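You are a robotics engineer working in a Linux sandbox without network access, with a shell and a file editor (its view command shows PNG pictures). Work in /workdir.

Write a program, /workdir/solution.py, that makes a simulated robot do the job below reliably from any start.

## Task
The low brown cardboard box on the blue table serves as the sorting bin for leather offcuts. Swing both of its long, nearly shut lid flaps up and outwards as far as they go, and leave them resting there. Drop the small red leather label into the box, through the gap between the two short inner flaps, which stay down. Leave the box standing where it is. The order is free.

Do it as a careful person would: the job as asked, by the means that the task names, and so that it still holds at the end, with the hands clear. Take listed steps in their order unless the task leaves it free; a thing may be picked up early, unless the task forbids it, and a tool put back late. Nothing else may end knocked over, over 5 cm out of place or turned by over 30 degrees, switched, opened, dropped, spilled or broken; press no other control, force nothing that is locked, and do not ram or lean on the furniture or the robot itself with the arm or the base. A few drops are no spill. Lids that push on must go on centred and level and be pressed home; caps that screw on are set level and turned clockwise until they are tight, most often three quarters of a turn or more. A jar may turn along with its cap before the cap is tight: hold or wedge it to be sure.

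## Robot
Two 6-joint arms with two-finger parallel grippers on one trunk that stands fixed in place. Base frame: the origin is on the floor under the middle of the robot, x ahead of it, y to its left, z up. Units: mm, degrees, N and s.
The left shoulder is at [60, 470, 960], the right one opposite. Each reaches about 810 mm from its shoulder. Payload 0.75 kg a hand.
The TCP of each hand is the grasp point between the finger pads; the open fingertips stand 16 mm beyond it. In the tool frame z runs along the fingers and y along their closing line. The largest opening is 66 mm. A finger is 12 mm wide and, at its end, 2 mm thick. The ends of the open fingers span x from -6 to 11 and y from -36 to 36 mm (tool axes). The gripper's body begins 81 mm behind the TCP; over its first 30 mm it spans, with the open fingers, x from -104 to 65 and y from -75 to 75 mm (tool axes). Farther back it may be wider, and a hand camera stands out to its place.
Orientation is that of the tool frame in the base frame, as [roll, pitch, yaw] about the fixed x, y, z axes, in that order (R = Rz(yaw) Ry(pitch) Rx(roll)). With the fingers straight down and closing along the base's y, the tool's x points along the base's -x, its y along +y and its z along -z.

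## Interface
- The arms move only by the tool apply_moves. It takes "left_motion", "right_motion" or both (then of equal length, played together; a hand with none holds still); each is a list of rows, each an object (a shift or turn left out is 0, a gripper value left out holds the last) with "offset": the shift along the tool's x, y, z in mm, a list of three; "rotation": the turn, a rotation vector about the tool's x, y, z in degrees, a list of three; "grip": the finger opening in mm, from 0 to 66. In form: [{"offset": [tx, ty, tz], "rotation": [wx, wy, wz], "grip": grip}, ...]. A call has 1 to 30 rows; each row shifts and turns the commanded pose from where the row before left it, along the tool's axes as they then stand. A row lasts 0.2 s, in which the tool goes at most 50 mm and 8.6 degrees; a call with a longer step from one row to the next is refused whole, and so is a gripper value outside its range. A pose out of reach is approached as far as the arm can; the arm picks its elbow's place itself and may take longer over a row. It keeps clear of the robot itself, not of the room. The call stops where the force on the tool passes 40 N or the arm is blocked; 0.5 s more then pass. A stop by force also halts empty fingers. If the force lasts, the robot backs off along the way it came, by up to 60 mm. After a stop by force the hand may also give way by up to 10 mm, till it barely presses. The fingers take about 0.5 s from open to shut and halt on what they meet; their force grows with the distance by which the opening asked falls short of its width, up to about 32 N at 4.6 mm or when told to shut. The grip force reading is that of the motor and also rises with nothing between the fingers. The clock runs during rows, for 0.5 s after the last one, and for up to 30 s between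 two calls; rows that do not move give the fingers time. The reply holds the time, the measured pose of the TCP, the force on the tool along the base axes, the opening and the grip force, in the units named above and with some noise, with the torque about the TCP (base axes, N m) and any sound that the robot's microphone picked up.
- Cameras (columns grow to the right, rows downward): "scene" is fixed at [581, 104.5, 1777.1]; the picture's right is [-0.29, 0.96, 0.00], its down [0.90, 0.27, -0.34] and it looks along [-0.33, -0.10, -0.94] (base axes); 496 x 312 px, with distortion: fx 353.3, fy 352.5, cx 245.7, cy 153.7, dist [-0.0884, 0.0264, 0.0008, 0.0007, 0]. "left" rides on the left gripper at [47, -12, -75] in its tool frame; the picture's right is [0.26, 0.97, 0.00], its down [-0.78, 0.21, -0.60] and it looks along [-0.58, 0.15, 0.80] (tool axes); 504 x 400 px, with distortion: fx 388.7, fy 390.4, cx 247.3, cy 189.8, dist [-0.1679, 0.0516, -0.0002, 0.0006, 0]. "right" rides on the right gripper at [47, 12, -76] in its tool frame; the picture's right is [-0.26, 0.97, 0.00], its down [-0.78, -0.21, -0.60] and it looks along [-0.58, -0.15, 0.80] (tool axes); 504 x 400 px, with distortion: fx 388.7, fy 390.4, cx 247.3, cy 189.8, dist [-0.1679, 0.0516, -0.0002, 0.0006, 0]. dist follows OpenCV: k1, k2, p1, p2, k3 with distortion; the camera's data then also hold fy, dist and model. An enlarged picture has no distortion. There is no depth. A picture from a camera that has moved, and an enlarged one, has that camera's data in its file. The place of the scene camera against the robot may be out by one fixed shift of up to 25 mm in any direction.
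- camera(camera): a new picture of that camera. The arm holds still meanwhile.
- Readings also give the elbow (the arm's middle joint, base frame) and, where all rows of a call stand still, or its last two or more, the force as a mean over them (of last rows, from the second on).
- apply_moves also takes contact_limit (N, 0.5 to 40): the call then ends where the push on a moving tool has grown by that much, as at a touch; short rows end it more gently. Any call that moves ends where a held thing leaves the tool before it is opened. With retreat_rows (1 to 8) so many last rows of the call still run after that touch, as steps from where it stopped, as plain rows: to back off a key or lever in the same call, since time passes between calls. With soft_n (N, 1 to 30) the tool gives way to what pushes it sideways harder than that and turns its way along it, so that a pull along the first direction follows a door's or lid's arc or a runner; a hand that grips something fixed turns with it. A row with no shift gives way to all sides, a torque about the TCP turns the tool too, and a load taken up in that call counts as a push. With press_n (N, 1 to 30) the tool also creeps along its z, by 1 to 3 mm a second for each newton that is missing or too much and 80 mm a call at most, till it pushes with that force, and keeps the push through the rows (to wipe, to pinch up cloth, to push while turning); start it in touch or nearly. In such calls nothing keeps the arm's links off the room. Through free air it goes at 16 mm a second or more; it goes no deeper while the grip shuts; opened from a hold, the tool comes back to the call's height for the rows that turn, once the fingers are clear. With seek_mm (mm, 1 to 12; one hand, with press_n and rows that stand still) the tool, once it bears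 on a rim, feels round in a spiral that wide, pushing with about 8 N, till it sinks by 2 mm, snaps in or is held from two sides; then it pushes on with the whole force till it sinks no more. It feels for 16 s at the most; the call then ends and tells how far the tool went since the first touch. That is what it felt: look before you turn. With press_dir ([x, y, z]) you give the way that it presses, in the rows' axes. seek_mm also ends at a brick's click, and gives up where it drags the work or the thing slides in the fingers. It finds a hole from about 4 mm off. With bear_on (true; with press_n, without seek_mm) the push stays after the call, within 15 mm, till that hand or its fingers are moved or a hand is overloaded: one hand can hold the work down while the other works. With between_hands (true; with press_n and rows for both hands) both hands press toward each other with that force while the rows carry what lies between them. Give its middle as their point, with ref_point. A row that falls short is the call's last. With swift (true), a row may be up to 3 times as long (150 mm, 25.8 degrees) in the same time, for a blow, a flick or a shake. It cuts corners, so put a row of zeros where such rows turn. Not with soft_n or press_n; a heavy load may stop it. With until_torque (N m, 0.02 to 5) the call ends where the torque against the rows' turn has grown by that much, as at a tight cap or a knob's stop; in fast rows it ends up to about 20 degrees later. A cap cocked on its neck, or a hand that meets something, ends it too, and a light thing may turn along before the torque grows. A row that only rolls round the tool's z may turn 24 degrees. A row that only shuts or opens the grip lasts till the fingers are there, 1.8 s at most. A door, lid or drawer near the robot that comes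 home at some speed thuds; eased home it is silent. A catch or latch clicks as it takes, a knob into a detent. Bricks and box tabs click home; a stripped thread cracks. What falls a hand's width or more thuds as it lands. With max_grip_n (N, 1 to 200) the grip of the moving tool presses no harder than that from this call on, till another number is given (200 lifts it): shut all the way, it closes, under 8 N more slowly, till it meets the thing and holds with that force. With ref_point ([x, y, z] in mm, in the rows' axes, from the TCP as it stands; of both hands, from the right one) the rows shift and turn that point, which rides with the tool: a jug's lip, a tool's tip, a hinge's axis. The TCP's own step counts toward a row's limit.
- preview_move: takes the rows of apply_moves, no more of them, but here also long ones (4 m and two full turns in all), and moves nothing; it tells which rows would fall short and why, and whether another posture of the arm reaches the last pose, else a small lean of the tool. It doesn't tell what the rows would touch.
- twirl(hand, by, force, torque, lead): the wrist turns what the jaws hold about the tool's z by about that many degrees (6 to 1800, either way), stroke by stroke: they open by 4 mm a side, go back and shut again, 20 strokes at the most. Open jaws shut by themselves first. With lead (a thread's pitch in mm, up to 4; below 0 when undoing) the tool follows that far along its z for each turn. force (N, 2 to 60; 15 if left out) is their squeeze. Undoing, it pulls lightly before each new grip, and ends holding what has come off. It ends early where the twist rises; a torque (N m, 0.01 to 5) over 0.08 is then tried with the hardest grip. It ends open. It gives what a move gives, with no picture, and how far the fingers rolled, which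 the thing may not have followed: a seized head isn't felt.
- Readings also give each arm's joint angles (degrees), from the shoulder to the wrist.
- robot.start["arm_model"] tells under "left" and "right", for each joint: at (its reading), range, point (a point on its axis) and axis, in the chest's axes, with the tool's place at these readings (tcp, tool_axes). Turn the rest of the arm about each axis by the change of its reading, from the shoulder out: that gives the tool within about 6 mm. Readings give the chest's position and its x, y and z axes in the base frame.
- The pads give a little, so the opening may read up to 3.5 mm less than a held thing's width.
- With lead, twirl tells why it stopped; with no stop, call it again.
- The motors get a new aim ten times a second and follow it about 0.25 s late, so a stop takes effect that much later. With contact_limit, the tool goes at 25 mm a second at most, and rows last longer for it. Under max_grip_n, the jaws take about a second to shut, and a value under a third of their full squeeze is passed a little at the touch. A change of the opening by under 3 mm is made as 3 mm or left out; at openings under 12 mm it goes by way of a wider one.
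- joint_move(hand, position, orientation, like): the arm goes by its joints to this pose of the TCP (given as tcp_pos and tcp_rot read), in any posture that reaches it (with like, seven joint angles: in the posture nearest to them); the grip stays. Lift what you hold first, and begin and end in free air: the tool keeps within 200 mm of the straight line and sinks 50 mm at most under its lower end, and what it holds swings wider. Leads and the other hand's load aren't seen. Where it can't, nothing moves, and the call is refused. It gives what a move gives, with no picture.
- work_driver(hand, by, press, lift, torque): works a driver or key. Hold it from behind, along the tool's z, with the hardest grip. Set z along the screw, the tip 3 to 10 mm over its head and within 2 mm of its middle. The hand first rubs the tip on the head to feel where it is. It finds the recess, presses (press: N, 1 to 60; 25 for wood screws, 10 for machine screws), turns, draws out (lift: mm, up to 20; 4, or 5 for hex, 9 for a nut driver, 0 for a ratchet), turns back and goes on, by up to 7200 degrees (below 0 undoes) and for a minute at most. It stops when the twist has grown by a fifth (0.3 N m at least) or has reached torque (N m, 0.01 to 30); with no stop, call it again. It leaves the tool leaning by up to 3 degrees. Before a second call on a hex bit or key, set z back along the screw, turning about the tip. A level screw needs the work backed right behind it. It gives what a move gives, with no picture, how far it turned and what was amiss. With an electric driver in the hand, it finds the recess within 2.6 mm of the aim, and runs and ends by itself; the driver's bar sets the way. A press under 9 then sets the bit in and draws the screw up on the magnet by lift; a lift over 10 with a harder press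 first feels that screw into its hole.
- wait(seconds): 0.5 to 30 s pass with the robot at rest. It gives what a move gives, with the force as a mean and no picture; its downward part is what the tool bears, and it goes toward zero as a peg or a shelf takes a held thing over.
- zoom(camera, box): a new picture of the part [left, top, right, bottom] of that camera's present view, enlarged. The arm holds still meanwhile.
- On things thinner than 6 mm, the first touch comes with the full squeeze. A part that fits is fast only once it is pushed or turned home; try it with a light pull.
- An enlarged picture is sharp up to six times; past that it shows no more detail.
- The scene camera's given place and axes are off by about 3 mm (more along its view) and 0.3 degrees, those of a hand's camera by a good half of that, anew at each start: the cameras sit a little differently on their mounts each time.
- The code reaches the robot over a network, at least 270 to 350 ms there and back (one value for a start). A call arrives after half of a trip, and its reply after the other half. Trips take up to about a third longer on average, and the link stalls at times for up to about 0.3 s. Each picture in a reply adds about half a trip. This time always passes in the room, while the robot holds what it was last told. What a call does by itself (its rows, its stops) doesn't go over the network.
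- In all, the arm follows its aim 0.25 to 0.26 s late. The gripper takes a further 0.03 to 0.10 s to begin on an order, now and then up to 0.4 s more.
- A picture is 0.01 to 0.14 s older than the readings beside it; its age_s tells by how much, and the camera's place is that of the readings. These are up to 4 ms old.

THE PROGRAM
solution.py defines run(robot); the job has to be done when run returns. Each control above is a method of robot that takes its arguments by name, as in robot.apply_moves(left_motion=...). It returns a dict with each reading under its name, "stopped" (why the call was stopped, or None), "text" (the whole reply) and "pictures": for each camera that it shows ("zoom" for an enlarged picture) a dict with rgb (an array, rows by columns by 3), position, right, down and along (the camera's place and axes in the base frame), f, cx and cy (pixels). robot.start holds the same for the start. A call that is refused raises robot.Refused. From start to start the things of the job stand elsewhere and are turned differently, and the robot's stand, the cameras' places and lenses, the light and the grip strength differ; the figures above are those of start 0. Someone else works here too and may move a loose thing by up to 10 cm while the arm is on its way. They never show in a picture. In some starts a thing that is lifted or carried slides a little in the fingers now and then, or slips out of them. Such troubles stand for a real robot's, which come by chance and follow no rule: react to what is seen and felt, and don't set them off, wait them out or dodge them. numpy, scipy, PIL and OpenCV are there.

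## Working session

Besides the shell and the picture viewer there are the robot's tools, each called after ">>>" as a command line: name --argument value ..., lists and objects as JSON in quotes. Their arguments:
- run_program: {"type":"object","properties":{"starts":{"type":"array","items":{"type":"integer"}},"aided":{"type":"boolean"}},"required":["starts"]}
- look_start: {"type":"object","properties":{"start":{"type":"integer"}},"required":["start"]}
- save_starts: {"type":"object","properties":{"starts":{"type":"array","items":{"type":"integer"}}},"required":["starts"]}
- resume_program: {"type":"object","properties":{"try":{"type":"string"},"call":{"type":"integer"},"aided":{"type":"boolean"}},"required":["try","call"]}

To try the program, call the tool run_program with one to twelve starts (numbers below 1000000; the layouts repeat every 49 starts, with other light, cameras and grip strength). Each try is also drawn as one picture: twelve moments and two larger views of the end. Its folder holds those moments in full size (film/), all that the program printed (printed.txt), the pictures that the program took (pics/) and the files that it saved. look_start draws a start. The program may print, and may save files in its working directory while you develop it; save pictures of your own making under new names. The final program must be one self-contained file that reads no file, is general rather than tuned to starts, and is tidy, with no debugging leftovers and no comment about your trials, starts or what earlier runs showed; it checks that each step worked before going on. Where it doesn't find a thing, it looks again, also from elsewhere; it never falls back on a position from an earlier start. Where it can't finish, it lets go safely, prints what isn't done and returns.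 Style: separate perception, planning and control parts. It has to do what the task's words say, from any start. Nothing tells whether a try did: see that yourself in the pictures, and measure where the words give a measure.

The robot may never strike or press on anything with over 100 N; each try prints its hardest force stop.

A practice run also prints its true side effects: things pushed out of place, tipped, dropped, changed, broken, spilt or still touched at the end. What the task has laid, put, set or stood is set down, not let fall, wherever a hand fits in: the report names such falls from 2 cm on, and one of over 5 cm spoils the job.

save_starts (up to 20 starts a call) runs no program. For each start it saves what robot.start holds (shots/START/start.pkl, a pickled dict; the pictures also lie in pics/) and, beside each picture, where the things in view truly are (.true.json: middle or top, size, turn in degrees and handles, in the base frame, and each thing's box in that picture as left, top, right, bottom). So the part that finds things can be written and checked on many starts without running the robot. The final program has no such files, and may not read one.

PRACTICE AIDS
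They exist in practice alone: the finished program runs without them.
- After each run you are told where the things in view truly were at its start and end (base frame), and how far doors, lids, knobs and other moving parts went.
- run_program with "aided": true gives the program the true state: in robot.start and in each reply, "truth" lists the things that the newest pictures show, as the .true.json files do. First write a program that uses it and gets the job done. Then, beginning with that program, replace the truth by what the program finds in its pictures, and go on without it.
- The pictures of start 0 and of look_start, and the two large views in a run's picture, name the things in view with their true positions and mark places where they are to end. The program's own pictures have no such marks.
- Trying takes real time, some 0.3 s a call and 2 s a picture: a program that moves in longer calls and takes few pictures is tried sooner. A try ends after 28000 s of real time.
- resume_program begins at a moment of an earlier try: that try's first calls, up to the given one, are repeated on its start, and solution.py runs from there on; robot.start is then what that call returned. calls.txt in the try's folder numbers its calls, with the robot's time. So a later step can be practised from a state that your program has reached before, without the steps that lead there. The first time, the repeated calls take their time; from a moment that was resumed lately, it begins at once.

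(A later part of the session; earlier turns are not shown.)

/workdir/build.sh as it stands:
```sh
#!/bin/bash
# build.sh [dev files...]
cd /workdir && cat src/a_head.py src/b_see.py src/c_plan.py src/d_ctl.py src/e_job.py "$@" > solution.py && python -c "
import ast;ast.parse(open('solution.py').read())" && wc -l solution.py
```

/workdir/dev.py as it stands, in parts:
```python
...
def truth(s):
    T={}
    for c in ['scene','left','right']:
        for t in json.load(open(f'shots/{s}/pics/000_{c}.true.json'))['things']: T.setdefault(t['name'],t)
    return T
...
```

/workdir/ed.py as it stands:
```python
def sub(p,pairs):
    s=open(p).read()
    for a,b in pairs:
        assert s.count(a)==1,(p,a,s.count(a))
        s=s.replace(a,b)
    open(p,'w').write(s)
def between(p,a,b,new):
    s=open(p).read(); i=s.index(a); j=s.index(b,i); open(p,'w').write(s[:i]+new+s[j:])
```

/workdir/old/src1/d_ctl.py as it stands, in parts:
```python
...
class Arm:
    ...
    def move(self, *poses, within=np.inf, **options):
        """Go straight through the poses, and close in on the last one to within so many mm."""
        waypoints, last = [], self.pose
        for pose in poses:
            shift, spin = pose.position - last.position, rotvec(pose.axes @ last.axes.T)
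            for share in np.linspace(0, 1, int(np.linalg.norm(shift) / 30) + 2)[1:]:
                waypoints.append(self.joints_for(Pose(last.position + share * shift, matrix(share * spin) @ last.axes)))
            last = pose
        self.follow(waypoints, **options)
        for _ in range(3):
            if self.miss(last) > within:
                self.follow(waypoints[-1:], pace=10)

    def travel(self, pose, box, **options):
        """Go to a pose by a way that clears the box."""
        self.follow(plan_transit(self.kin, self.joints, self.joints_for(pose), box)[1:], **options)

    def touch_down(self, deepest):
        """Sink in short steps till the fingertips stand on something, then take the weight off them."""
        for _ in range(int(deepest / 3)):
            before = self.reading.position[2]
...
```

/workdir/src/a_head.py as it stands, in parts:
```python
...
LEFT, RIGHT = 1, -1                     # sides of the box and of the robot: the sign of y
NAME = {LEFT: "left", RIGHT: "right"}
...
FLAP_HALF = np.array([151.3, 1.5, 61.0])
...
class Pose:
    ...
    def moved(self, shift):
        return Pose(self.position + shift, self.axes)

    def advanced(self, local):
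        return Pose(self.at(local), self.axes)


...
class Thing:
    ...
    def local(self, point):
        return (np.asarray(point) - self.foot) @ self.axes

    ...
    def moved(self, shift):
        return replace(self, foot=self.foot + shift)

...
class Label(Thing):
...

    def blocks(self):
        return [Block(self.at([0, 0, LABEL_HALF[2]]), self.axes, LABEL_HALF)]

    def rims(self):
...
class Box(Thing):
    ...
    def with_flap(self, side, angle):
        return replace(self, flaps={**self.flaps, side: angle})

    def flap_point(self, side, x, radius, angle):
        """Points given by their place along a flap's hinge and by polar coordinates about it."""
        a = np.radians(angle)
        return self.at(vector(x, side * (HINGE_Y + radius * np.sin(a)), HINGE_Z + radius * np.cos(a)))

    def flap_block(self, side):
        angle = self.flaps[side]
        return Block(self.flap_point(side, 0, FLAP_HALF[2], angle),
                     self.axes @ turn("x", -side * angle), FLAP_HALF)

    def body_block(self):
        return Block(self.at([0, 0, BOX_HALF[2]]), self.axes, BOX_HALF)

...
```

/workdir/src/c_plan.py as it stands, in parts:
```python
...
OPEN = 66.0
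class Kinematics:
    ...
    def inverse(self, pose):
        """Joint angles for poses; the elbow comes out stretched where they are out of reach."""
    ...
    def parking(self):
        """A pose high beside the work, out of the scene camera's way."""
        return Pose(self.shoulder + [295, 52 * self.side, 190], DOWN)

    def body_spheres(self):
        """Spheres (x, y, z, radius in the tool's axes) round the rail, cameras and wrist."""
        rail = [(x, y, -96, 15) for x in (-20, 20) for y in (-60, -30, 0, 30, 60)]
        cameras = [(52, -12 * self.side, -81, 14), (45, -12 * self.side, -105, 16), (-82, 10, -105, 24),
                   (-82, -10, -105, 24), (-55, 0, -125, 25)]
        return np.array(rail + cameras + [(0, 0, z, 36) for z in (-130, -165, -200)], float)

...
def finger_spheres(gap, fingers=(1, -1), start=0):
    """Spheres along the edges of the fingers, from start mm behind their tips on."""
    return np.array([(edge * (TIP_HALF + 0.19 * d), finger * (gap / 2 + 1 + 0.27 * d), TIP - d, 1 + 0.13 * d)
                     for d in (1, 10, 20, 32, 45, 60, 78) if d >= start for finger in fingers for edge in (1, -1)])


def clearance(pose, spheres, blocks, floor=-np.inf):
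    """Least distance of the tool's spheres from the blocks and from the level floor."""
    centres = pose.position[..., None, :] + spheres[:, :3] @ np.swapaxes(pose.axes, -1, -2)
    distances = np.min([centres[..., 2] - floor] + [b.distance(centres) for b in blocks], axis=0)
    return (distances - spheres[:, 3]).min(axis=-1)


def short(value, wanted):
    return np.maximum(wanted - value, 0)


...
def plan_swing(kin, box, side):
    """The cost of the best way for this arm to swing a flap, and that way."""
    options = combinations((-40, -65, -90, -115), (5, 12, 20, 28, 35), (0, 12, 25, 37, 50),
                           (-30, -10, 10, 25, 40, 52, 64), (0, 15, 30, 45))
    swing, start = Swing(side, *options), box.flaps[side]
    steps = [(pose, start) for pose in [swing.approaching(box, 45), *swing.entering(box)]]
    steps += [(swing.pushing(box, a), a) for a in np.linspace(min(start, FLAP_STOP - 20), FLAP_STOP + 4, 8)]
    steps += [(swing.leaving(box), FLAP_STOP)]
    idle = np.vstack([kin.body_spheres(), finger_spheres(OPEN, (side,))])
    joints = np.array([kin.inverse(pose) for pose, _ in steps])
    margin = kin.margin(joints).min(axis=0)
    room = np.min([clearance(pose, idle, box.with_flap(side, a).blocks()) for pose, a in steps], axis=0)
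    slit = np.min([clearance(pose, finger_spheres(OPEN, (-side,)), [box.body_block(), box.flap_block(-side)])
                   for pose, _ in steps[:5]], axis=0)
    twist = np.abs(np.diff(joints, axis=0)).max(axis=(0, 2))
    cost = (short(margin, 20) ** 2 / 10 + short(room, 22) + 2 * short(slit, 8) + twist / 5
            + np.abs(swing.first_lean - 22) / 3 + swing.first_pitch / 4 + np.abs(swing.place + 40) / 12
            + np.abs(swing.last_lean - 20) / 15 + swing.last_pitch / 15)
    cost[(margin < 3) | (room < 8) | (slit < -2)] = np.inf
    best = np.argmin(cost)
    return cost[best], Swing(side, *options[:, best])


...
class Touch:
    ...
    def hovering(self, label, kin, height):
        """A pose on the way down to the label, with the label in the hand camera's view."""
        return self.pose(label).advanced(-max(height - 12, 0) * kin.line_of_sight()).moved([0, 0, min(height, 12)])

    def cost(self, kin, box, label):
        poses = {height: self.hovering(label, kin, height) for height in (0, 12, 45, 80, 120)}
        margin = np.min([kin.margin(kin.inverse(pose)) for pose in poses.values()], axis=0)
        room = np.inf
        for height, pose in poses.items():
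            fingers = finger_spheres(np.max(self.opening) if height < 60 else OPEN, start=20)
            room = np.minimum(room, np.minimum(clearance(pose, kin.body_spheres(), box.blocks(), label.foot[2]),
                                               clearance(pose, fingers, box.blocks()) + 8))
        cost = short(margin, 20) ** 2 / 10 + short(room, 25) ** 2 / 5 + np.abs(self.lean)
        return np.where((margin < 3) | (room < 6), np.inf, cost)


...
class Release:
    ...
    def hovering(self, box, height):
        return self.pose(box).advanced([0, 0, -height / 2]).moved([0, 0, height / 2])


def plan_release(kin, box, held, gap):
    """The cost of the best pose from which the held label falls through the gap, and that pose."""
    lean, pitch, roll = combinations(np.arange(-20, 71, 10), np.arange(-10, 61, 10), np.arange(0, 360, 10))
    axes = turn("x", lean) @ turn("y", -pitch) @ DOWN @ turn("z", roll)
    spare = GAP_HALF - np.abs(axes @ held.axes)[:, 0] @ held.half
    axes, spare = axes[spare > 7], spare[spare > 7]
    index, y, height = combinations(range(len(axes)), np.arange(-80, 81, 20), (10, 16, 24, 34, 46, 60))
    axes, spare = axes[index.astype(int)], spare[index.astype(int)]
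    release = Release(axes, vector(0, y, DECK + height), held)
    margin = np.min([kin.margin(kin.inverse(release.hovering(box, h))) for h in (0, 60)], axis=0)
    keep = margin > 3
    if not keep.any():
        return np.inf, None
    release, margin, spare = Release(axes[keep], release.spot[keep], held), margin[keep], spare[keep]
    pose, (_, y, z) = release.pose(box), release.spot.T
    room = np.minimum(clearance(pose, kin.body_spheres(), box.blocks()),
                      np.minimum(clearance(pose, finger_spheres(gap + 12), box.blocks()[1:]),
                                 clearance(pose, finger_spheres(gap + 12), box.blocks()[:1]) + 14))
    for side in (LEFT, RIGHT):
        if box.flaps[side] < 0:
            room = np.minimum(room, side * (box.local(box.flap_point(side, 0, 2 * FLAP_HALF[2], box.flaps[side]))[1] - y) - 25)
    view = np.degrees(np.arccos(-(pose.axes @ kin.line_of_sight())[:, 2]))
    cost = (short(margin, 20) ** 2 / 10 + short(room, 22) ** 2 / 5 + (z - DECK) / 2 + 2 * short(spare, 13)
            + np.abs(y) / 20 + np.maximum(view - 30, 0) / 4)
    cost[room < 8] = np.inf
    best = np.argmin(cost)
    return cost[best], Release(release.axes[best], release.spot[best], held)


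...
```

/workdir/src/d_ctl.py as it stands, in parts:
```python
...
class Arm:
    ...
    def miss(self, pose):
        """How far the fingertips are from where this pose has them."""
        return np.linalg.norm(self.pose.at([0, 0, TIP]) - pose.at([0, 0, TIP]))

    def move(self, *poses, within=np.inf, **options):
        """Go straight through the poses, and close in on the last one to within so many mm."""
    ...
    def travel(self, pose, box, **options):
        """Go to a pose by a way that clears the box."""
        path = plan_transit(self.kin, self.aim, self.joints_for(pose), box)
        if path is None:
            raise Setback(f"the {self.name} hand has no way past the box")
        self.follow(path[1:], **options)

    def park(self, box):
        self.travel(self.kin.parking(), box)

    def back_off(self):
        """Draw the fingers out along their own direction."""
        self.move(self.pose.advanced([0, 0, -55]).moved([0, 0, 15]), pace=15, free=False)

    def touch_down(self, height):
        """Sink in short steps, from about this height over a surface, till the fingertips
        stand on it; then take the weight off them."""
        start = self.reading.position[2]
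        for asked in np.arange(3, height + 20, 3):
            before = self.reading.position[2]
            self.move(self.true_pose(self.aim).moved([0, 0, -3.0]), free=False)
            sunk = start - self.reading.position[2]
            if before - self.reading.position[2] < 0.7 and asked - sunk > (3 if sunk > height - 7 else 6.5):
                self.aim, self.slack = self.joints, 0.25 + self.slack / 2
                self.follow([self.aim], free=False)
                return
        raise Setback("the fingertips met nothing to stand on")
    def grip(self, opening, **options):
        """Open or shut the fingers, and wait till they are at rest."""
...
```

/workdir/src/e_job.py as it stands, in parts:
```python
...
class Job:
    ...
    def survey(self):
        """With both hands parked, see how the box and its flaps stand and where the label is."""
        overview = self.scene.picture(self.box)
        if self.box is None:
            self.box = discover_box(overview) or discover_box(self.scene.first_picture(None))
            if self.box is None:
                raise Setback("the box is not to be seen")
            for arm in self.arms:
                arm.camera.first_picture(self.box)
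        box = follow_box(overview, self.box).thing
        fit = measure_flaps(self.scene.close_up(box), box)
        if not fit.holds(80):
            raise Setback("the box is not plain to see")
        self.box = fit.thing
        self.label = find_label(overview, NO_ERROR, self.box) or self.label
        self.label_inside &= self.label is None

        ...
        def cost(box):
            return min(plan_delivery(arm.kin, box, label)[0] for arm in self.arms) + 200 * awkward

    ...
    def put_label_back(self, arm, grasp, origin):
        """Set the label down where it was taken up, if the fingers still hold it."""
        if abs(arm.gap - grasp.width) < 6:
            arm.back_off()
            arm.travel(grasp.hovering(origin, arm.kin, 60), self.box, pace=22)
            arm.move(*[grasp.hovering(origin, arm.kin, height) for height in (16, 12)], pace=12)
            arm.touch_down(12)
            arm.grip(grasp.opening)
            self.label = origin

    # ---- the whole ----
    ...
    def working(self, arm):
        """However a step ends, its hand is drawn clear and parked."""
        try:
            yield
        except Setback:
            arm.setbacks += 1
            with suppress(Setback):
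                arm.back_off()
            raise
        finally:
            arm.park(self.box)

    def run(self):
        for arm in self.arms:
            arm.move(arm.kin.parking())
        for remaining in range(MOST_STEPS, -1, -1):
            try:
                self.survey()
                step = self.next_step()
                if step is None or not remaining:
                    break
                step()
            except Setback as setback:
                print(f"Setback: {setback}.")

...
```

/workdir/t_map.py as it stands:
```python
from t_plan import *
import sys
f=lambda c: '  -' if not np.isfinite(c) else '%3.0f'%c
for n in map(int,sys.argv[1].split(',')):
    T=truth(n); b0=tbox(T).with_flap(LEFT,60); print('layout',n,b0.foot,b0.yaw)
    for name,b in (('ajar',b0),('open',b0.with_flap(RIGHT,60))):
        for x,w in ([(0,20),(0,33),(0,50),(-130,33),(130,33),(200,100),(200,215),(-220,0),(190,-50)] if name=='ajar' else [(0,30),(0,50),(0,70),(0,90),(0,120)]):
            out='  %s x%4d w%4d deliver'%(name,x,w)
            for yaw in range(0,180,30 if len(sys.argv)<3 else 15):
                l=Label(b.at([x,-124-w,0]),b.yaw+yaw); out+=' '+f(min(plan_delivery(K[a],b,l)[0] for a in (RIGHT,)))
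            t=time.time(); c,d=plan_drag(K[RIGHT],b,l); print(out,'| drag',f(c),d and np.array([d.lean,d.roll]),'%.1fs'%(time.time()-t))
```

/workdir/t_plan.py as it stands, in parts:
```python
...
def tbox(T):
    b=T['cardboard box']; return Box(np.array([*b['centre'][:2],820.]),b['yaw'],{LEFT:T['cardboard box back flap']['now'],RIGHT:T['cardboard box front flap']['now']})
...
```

```bash
cd /workdir && cat t_plan.py && cp -r src old/src3 && ./build.sh && time python t_map.py 1,8 > tmp/map_before.txt; cat tmp/map_before.txt
```

```text
import time
from dev import *
exec(open('src/a_head.py').read()+open('src/b_see.py').read()+open('src/c_plan.py').read())
np.set_printoptions(precision=0,suppress=True,linewidth=200)
def tbox(T):
    b=T['cardboard box']; return Box(np.array([*b['centre'][:2],820.]),b['yaw'],{LEFT:T['cardboard box back flap']['now'],RIGHT:T['cardboard box front flap']['now']})
def tlab(T):
    l=T['red leather label']; return Label(np.array([*l['centre'][:2],820.]),l['yaw'])
st=start(1); K={s:Kinematics(s,st['arm_model'][NAME[s]],st['chest position']) for s in (LEFT,RIGHT)}
if __name__=='__main__':
  for n in (0,5,8,9,14,21,27,35,44,45,48,37,20,23,24,6):
    T=truth(n); b=tbox(T); l=tlab(T); t=time.time()
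    out=f'{n:2d} {b.foot[:2]}'
    for s,bb in ((LEFT,b),(RIGHT,b.with_flap(LEFT,60)),(RIGHT,b)):
        out+=' | '+NAME[s][0].upper(); P=[(*plan_swing(K[a],bb,s),a) for a in (LEFT,RIGHT)]
        out+=' %3.0f %3.0f '%(P[0][0],P[1][0]); c,sw,a=min(P,key=lambda p:p[0])
        if bb is not b or s==LEFT: out+=str(np.array(list(vars(sw).values())[1:]))+' v%.0f'%plan_view(K[a],bb,bb.at([sw.place,0,165]),170,near=K[a].inverse(sw.approaching(bb,45)))[0]+' s%.0f'%min(clearance(p,finger_spheres(OPEN,(-s,)),[bb.flap_block(-s)]) for p in sw.entering(bb))
    print(out,'%.1f'%(time.time()-t))
  #['pictures']['scene']['position'] for s in range(60)]).T)
1401 solution.py
layout 1 [470.  17. 820.] 0.0
  ajar x   0 w  20 deliver  79 142 118  61 113 145 | drag  30 [30.  0.] 0.3s
  ajar x   0 w  33 deliver  76  91  66  57  66  92 | drag  27 [20. 60.] 0.3s
  ajar x   0 w  50 deliver  71  71  50  54  54  68 | drag  20 [ 20. 180.] 0.3s
  ajar x-130 w  33 deliver  76  91  69  57  66  89 | drag  23 [20. 30.] 0.3s
  ajar x 130 w  33 deliver  87   -  66  69   -  91 | drag  30 [ 30. 180.] 0.3s
  ajar x 200 w 100 deliver  62  57  68  79  76  86 | drag  31 [30. 30.] 0.3s
  ajar x 200 w 215 deliver  46  46  55  67  67  54 | drag  20 [20.  0.] 0.3s
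  ajar x-220 w   0 deliver  41  43  51  61  62  39 | drag  10 [10. 30.] 0.3s
  ajar x 190 w -50 deliver   -   -   -   -   -   - | drag   - [0. 0.] 0.3s
  open x   0 w  30 deliver   -   -   -   -   -   - | drag   - [0. 0.] 0.3s
  open x   0 w  50 deliver   -   -   -   -   -   - | drag   - [0. 0.] 0.3s
  open x   0 w  70 deliver   -   -   -   -   -   - | drag  81 [51. 90.] 0.3s
  open x   0 w  90 deliver 126   - 115 114   - 126 | drag  56 [ 44. 210.] 0.3s
  open x   0 w 120 deliver  65  75  55  54  64  66 | drag  34 [ 30. 210.] 0.3s
layout 8 [557. 100. 820.] 0.0
  ajar x   0 w  20 deliver   -   -   -   -   -   - | drag  32 [30.  0.] 0.3s
  ajar x   0 w  33 deliver   -   -   -   -   -   - | drag  30 [30.  0.] 0.3s
  ajar x   0 w  50 deliver   -   -   -   -   -   - | drag  21 [20.  0.] 0.3s
  ajar x-130 w  33 deliver   -   -   -   -   -   - | drag  23 [20. 30.] 0.3s
  ajar x 130 w  33 deliver   -   -   -   -   -   - | drag  72 [51. 30.] 0.3s
  ajar x 200 w 100 deliver   -   -   -   -   -   - | drag   - [0. 0.] 0.3s
  ajar x 200 w 215 deliver   -   -   -   -   -   - | drag  63 [51. 30.] 0.3s
  ajar x-220 w   0 deliver   -   -   -   -   -   - | drag  10 [10. 30.] 0.3s
  ajar x 190 w -50 deliver   -   -   -   -   -   - | drag   - [0. 0.] 0.3s
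  open x   0 w  30 deliver   -   -   -   -   -   - | drag   - [0. 0.] 0.3s
  open x   0 w  50 deliver   -   -   -   -   -   - | drag   - [0. 0.] 0.3s
  open x   0 w  70 deliver   -   -   -   -   -   - | drag  81 [51. 90.] 0.3s
  open x   0 w  90 deliver 140   - 128 127   - 141 | drag  56 [ 44. 210.] 0.3s
  open x   0 w 120 deliver  80   -  67  67   -  80 | drag  37 [ 37. 180.] 0.3s
real	1m40.410s
user	1m45.041s
sys	0m5.606s
```

```bash
cd /workdir && diff -r src old/src3 && echo same && python - <<'EOF'
from ed import *
between('src/c_plan.py','''    def cost(self, kin, box, label):
        poses = {height''','''        cost = short(margin, 20) ** 2 / 10 + short(room, 25)''','''    def cost(self, kin, box, label):
        margin, room = np.inf, np.inf
        for height in (0, 12, 28, 45, 62, 80, 100, 120):
            pose, gap = self.hovering(label, kin, height), np.max(self.opening) if height < 70 else OPEN
            margin = np.minimum(margin, kin.margin(kin.inverse(pose)))
            room = np.minimum(room, np.min([
                clearance(pose, kin.body_spheres(), box.blocks(), label.foot[2]),
                clearance(pose, finger_spheres(gap), box.flap_blocks()) + 2,
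                clearance(pose, finger_spheres(gap, start=20), [box.body_block()]) + 8], axis=0))
''')
sub('src/a_head.py',[('''    def blocks(self):
        return [self.body_block(), self.flap_block(LEFT), self.flap_block(RIGHT)]
''','''    def flap_blocks(self):
        return [self.flap_block(LEFT), self.flap_block(RIGHT)]

    def blocks(self):
        return [self.body_block(), *self.flap_blocks()]
''')])
sub('src/c_plan.py',[('''    room = np.minimum(clearance(pose, kin.body_spheres(), box.blocks()),
                      np.minimum(clearance(pose, finger_spheres(gap + 12), box.blocks()[1:]),
                                 clearance(pose, finger_spheres(gap + 12), box.blocks()[:1]) + 14))
    for side in (LEFT, RIGHT):
        if box.flaps[side] < 0:
            room = np.minimum(room, side * (box.local(box.flap_point(side, 0, 2 * FLAP_HALF[2], box.flaps[side]))[1] - y) - 25)
''','''    room = np.min([clearance(pose, kin.body_spheres(), box.blocks()),
                   clearance(pose, finger_spheres(gap + 12), box.flap_blocks()),
                   clearance(pose, finger_spheres(gap + 12), [box.body_block()]) + 14], axis=0)
    for side, angle in box.flaps.items():
        if angle < 0:
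            edge = box.local(box.flap_point(side, 0, 2 * FLAP_HALF[2], angle))[1]
            room = np.minimum(room, side * (edge - y) - 25)
''')])
sub('src/d_ctl.py',[('''    def park(self, box):
        self.travel(self.kin.parking(), box)

    def back_off(self):
        """Draw the fingers out along their own direction."""
        self.move(self.pose.advanced([0, 0, -55]).moved([0, 0, 15]), pace=15, free=False)
''','''    def park(self, box):
        """Go to the parking pose unless the hand is there; where that fails, draw back and try again."""
        home = self.kin.parking()
        for _ in range(3):
            if self.miss(home) < 40:
                return
            try:
                if box is None:
                    self.move(home)
                else:
                    self.travel(home, box)
            except Setback:
                self.back_off()

    def back_off(self):
        """Draw the fingers out along their own direction, as far as that goes."""
        with suppress(Setback):
            self.move(self.pose.advanced([0, 0, -55]).moved([0, 0, 15]), pace=15, free=False)
''')])
sub('src/e_job.py',[('''            arm.setbacks += 1
            with suppress(Setback):
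                arm.back_off()
            raise
''','''            arm.setbacks += 1
            arm.back_off()
            raise
'''),('''        for arm in self.arms:
            arm.move(arm.kin.parking())
        for remaining''','''        for remaining'''),
('''        """With both hands parked, see how the box and its flaps stand and where the label is."""
''','''        """With both hands parked, see how the box and its flaps stand and where the label is."""
        for arm in self.arms:
            arm.park(self.box)
'''),
('''        if abs(arm.gap - grasp.width) < 6:
            arm.back_off()
            arm.travel(grasp.hovering(origin, arm.kin, 60), self.box, pace=22)
            arm.move(*[grasp.hovering(origin, arm.kin, height) for height in (16, 12)], pace=12)
            arm.touch_down(12)
            arm.grip(grasp.opening)
            self.label = origin
''','''        for _ in range(3):
            if abs(arm.gap - grasp.width) > 6:
                return
            with suppress(Setback):
                arm.back_off()
                arm.travel(grasp.hovering(origin, arm.kin, 60), self.box, pace=22)
                arm.move(*[grasp.hovering(origin, arm.kin, height) for height in (16, 12)], pace=12)
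                arm.touch_down(12)
                arm.grip(grasp.opening)
                self.label = origin
''')])
EOF
./build.sh && time python t_map.py 1 > tmp/map_after.txt; cat tmp/map_after.txt
```

```text
same
1420 solution.py
layout 1 [470.  17. 820.] 0.0
  ajar x   0 w  20 deliver  79 142 118  61 113 145 | drag  30 [30.  0.] 0.6s
  ajar x   0 w  33 deliver  76  91  71  57  69  94 | drag  27 [20. 60.] 0.6s
  ajar x   0 w  50 deliver  71  72  52  54  54  72 | drag  20 [20. 30.] 0.6s
  ajar x-130 w  33 deliver  76  91  69  57  69  89 | drag  23 [20. 30.] 0.7s
  ajar x 130 w  33 deliver  87   -  68  69   -  91 | drag  30 [30.  0.] 0.6s
  ajar x 200 w 100 deliver  62  57  68  79  76  86 | drag  31 [30. 30.] 0.6s
  ajar x 200 w 215 deliver  46  46  55  67  67  54 | drag  20 [20.  0.] 0.6s
  ajar x-220 w   0 deliver  41  43  51  61  62  39 | drag  10 [10. 30.] 0.6s
  ajar x 190 w -50 deliver   -   -   -   -   -   - | drag   - [0. 0.] 0.6s
  open x   0 w  30 deliver   -   -   -   -   -   - | drag   - [0. 0.] 0.6s
  open x   0 w  50 deliver   -   -   -   -   -   - | drag   - [0. 0.] 0.5s
  open x   0 w  70 deliver   -   -   -   -   -   - | drag  81 [ 51. 270.] 0.5s
  open x   0 w  90 deliver 126   -   - 114   -   - | drag  56 [ 44. 210.] 0.6s
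  open x   0 w 120 deliver  65  87  55  54  76  66 | drag  37 [ 37. 180.] 0.6s
real	1m32.977s
user	1m24.525s
sys	0m5.089s
```

```bash
cd /workdir && cat > t_sw.py <<'EOF'
from t_plan import *
for n in (1,8,35,9,14,20):
    T=truth(n); b=tbox(T); out='%2d'%n
    for s,bb in ((LEFT,b),(RIGHT,b.with_flap(LEFT,60))):
        out+=' | '+NAME[s]
        for a in (-80,-70,-60,-45,-20,10,40,55):
            out+=' %3.0f'%min(plan_swing(K[k],bb.with_flap(s,a),s)[0] for k in (LEFT,RIGHT))
    print(out,flush=True)
EOF
time python t_sw.py; sed -i 's/times=6/times=0/' inject.py; ./build.sh spy.py inject.py
```

```text
 1 | left inf inf  26  17  13   5   3   3 | right inf  16  16  16  15   6   4   4
 8 | left inf inf  23  16  13   6   4   4 | right inf  13  13  12  12  16   7   7
35 | left inf inf  25  22  19   8   5   4 | right inf  24  21  21  16   7   4   4
 9 | left inf inf  23  20  19   9   5   5 | right inf  23  21  20  16   7   4   4
14 | left inf inf  30  21  17   7   4   4 | right inf  24  22  23  19   7   5   4
20 | left inf inf   6   5   6   8   7   8 | right inf  11   8   9   7   4   3   3
1509 solution.py
real	1m20.332s
user	1m8.702s
sys	0m7.777s
```

```bash
cd /workdir && cat > t_sw.py <<'EOF'
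from t_plan import *
for n in (1,14,35):
    T=truth(n); b=tbox(T); out='%2d'%n
    for l,r in ((-62,-60),(-64,-60),(-66,-60),(-68,-60),(-62,-62),(-63,-63),(-64,-64),(-60,-64),(-70,-60)):
        bb=b.with_flap(LEFT,l).with_flap(RIGHT,r)
        out+=' | %d %d:'%(l,r)
        for s in (LEFT,RIGHT): out+=' %3.0f'%min(plan_swing(K[k],bb,s)[0] for k in (LEFT,RIGHT))
    print(out,flush=True)
EOF
time python t_sw.py; grep -h SURVEY runs/01[5-9]*/trace.txt runs/020*/trace.txt | sed 's/.*SURVEY \[//; s/\].*|| box.* L/ | L/; s/lab.*//' | awk '{print $5,$6,$9,$11}' | awk '$3<-55{printf "%s ",$1} $4<-55{printf "%s ",$2}'
```

```text
 1 | -62 -60:  34  16 | -64 -60:  47  16 | -66 -60: inf  16 | -68 -60: inf  16 | -62 -62:  32  22 | -63 -63:  35  26 | -64 -64:  39  30 | -60 -64:  22  30 | -70 -60: inf  16
14 | -62 -60:  40  27 | -64 -60:  49  25 | -66 -60: inf  24 | -68 -60: inf  24 | -62 -62:  39  34 | -63 -63:  42  37 | -64 -64:  46  41 | -60 -64:  30  48 | -70 -60: inf  23
35 | -62 -60:  34  29 | -64 -60:  44  27 | -66 -60:  73  27 | -68 -60: inf  24 | -62 -62:  30  38 | -63 -63:  34  42 | -64 -64:  38  45 | -60 -64:  23  49 | -70 -60: inf  23
-60.4 -60.5 -60.6 -60.8 -63.4 -60.1 -59.7 -60.6 -60.3 -60.3 -59.8 -60.4 -60.7 -61. -59.9 -60.4 -60.7 -60.7 -63.6 -60.8 -59.9 -60.3 -60.3 -60.4 -60.1 -60.4 -60.5 -59.8 -60.4 -59.8 -60.4 -59.9 -60.5 -60.2 -60.3 -60.2 -60.3 -60.2 -60.3 -60.3 -60.3 -60.3 -60.5 -59.8 -60.5 -59.7 -60.5 -59.8 -60.7 -60.1 -59.7 -60.1 -59.7 -59.9 -60.4 -59.9 -60.5 -60.2 -60.3 -60.2 -60.3 -60.2 -60.3 -60.4 -60.5 -60.7 -60.7 -60.8 -60.9 -60.8 -60.8 -60.8 -60.8 -60.9 -60.8 -60.8 -60.8 -60.8 -60.8 -60.9 -60.8 -60.8 -60.9 -60.8 -60.9 -60.8 -60.8 -60.9 -60.8 -60.9 -60.8 -60.9 -60.8 -60.8 -60.9 -60.8 -59.9 -60.3 -61. -61. -61. -61.7 -62.4 -62.4 -59.6 -60.5 -60.7 -62.5 -62.9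 -65.2 -65.3 -65.3 -65.3 -65.3 -65.3 -65.3 -65.4 -66.2 -66.2 -66.2 -60.2 -59.8 -60. -60.1 -60.9 -60.9 -63.5 -64. -64.1 -64.1 -65.2 -65.4 -65.4 -60.8 -60.8 -60.9 -60.8 -60.9 -60.8 -60.9 -60.9 -60.8 -63.1 -63.3 -63.3 -63.3 -63.3 -64.7 -64.8 -65. -65.1 -65.1 -59.9 -60.4 -60.7 -60.8 -60.3 -60.3 -60.8 -60.6 -60.3 -60.6 -60.6 -60.5 -60.1 -60.4 
real	0m45.295s
user	0m38.826s
sys	0m4.212s
```

```bash
cd /workdir && for f in runs/01[5-9]*/trace.txt runs/020*/trace.txt; do echo "$f: $(grep -h SURVEY $f | sed 's/.*SURVEY \[//; s/\].*|| box.* L/ | L/; s/lab.*//' | awk '$11<-55{printf "%s/%s ",$6,$11}')"; done
```

```text
runs/015_start1/trace.txt: -60.5/-60.3 -60.6/-60.6 -60.8/-60.6 -63.4/-63.2 
runs/015_start10/trace.txt: -59.7/-60.3 -60.6/-60.6 -60.3/-60.6 -60.3/-60.6 
runs/015_start13/trace.txt: -60.4/-60.3 -60.7/-60.6 -61./-60.9 
runs/015_start15/trace.txt: -60.4/-60.3 -60.7/-60.6 -60.7/-60.6 -63.6/-63.4 
runs/015_start20/trace.txt: -59.9/-60.3 -60.3/-60.7 -60.3/-60.7 
runs/015_start6/trace.txt: -60.1/-60.3 -60.4/-60.6 -60.5/-60.6 
runs/016_start13/trace.txt: -60.4/-60.3 -60.4/-60.3 -60.5/-60.5 
runs/016_start28/trace.txt: -60.3/-60.3 -60.3/-60.3 -60.3/-60.3 -60.3/-60.3 -60.5/-60.4 
runs/016_start33/trace.txt: -60.5/-60.3 -60.5/-60.3 -60.7/-60.5 
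runs/017_start10/trace.txt: -59.7/-60.3 -59.7/-60.3 
runs/017_start15/trace.txt: -60.4/-60.3 -60.5/-60.3 
runs/017_start28/trace.txt: -60.3/-60.3 -60.3/-60.3 -60.3/-60.3 
runs/018_start1/trace.txt: -60.5/-60.3 -60.7/-60.5 -60.7/-60.5 -60.8/-60.5 -60.9/-60.5 -60.8/-60.5 -60.8/-60.5 -60.8/-60.5 -60.8/-60.5 -60.9/-60.5 -60.8/-60.5 -60.8/-60.5 -60.8/-60.5 -60.8/-60.6 -60.8/-60.6 -60.9/-60.6 -60.8/-60.6 -60.8/-60.6 -60.9/-60.6 -60.8/-60.6 -60.9/-60.6 -60.8/-60.6 -60.8/-60.6 -60.9/-60.6 -60.8/-60.6 -60.9/-60.6 -60.8/-60.6 -60.9/-60.6 -60.8/-60.6 -60.8/-60.6 -60.9/-60.6 
runs/018_start20/trace.txt: -59.9/-60.3 -60.3/-60.7 -61./-61.3 -61./-61.3 -61./-61.3 -61.7/-62.1 -62.4/-62.7 -62.4/-62.7 
runs/018_start37/trace.txt: -60.5/-60.3 -60.7/-60.6 -62.5/-62.4 -62.9/-62.7 -65.2/-64.9 -65.3/-65.1 -65.3/-65.1 -65.3/-65.1 -65.3/-65.1 -65.3/-65.1 -65.3/-65.1 -65.4/-65.1 -66.2/-65.9 -66.2/-65.9 -66.2/-65.9 
runs/018_start9/trace.txt: -59.8/-60.3 -60./-60.6 -60.1/-60.6 -60.9/-61.5 -60.9/-61.5 -63.5/-64.4 -64./-64.5 -64.1/-64.5 -64.1/-64.5 -65.2/-65.8 -65.4/-65.8 -65.4/-65.8 
runs/019_start1/trace.txt: -60.8/-60.6 -60.8/-60.6 -60.9/-60.6 -60.8/-60.6 -60.9/-60.6 -60.8/-60.6 -60.9/-60.6 -60.9/-60.6 -60.8/-60.6 -63.1/-63.1 -63.3/-63.1 -63.3/-63.1 -63.3/-63.1 -63.3/-63.1 -64.7/-64.5 -64.8/-64.6 -65./-64.8 -65.1/-64.8 -65.1/-64.8 
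runs/020_start15/trace.txt: -60.4/-60.3 -60.7/-60.6 -60.8/-60.6 
runs/020_start27/trace.txt: -60.3/-60.3 -60.8/-60.7 
runs/020_start44/trace.txt: -60.3/-60.3 -60.6/-60.7 -60.6/-60.7 
runs/020_start8/trace.txt: -60.1/-60.3 -60.4/-60.6 
```

```bash
cd /workdir && sed -i 's/(5, 12, 20, 28, 35), (0, 12/(5, 12, 20, 28, 35, 45, 55), (0, 12/' src/c_plan.py && cat > t_sw.py <<'EOF'
from t_plan import *
for n in (1,14,35,8):
    T=truth(n); b=tbox(T); out='%2d'%n
    for l,r in ((60,-60),(60,-70),(60,-74),(60,-78),(60,-82)):
        bb=b.with_flap(LEFT,l).with_flap(RIGHT,r)
        c,sw=min((plan_swing(K[k],bb,RIGHT) for k in (LEFT,RIGHT)),key=lambda p:p[0])
        out+=' | %d: %3.0f lean %d'%(r,c,sw.first_lean)
    print(out,flush=True)
EOF
time python t_sw.py
```

```text
 1 | -60:  16 lean 28 | -70:  16 lean 28 | -74:  17 lean 35 | -78:  25 lean 55 | -82: inf lean 5
14 | -60:  22 lean 20 | -70:  24 lean 28 | -74:  26 lean 35 | -78:  37 lean 55 | -82: inf lean 5
35 | -60:  21 lean 20 | -70:  24 lean 28 | -74:  36 lean 28 | -78: inf lean 5 | -82: inf lean 5
 8 | -60:  13 lean 28 | -70:  13 lean 28 | -74:  13 lean 35 | -78:  22 lean 55 | -82: inf lean 5
real	0m24.540s
user	0m20.586s
sys	0m2.359s
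```

```bash
cd /workdir && sed -i 's/(5, 12, 20, 28, 35, 45, 55), (0, 12/(5, 12, 20, 28, 35), (0, 12/' src/c_plan.py && ./build.sh spy.py inject.py
```

```text
1509 solution.py
```

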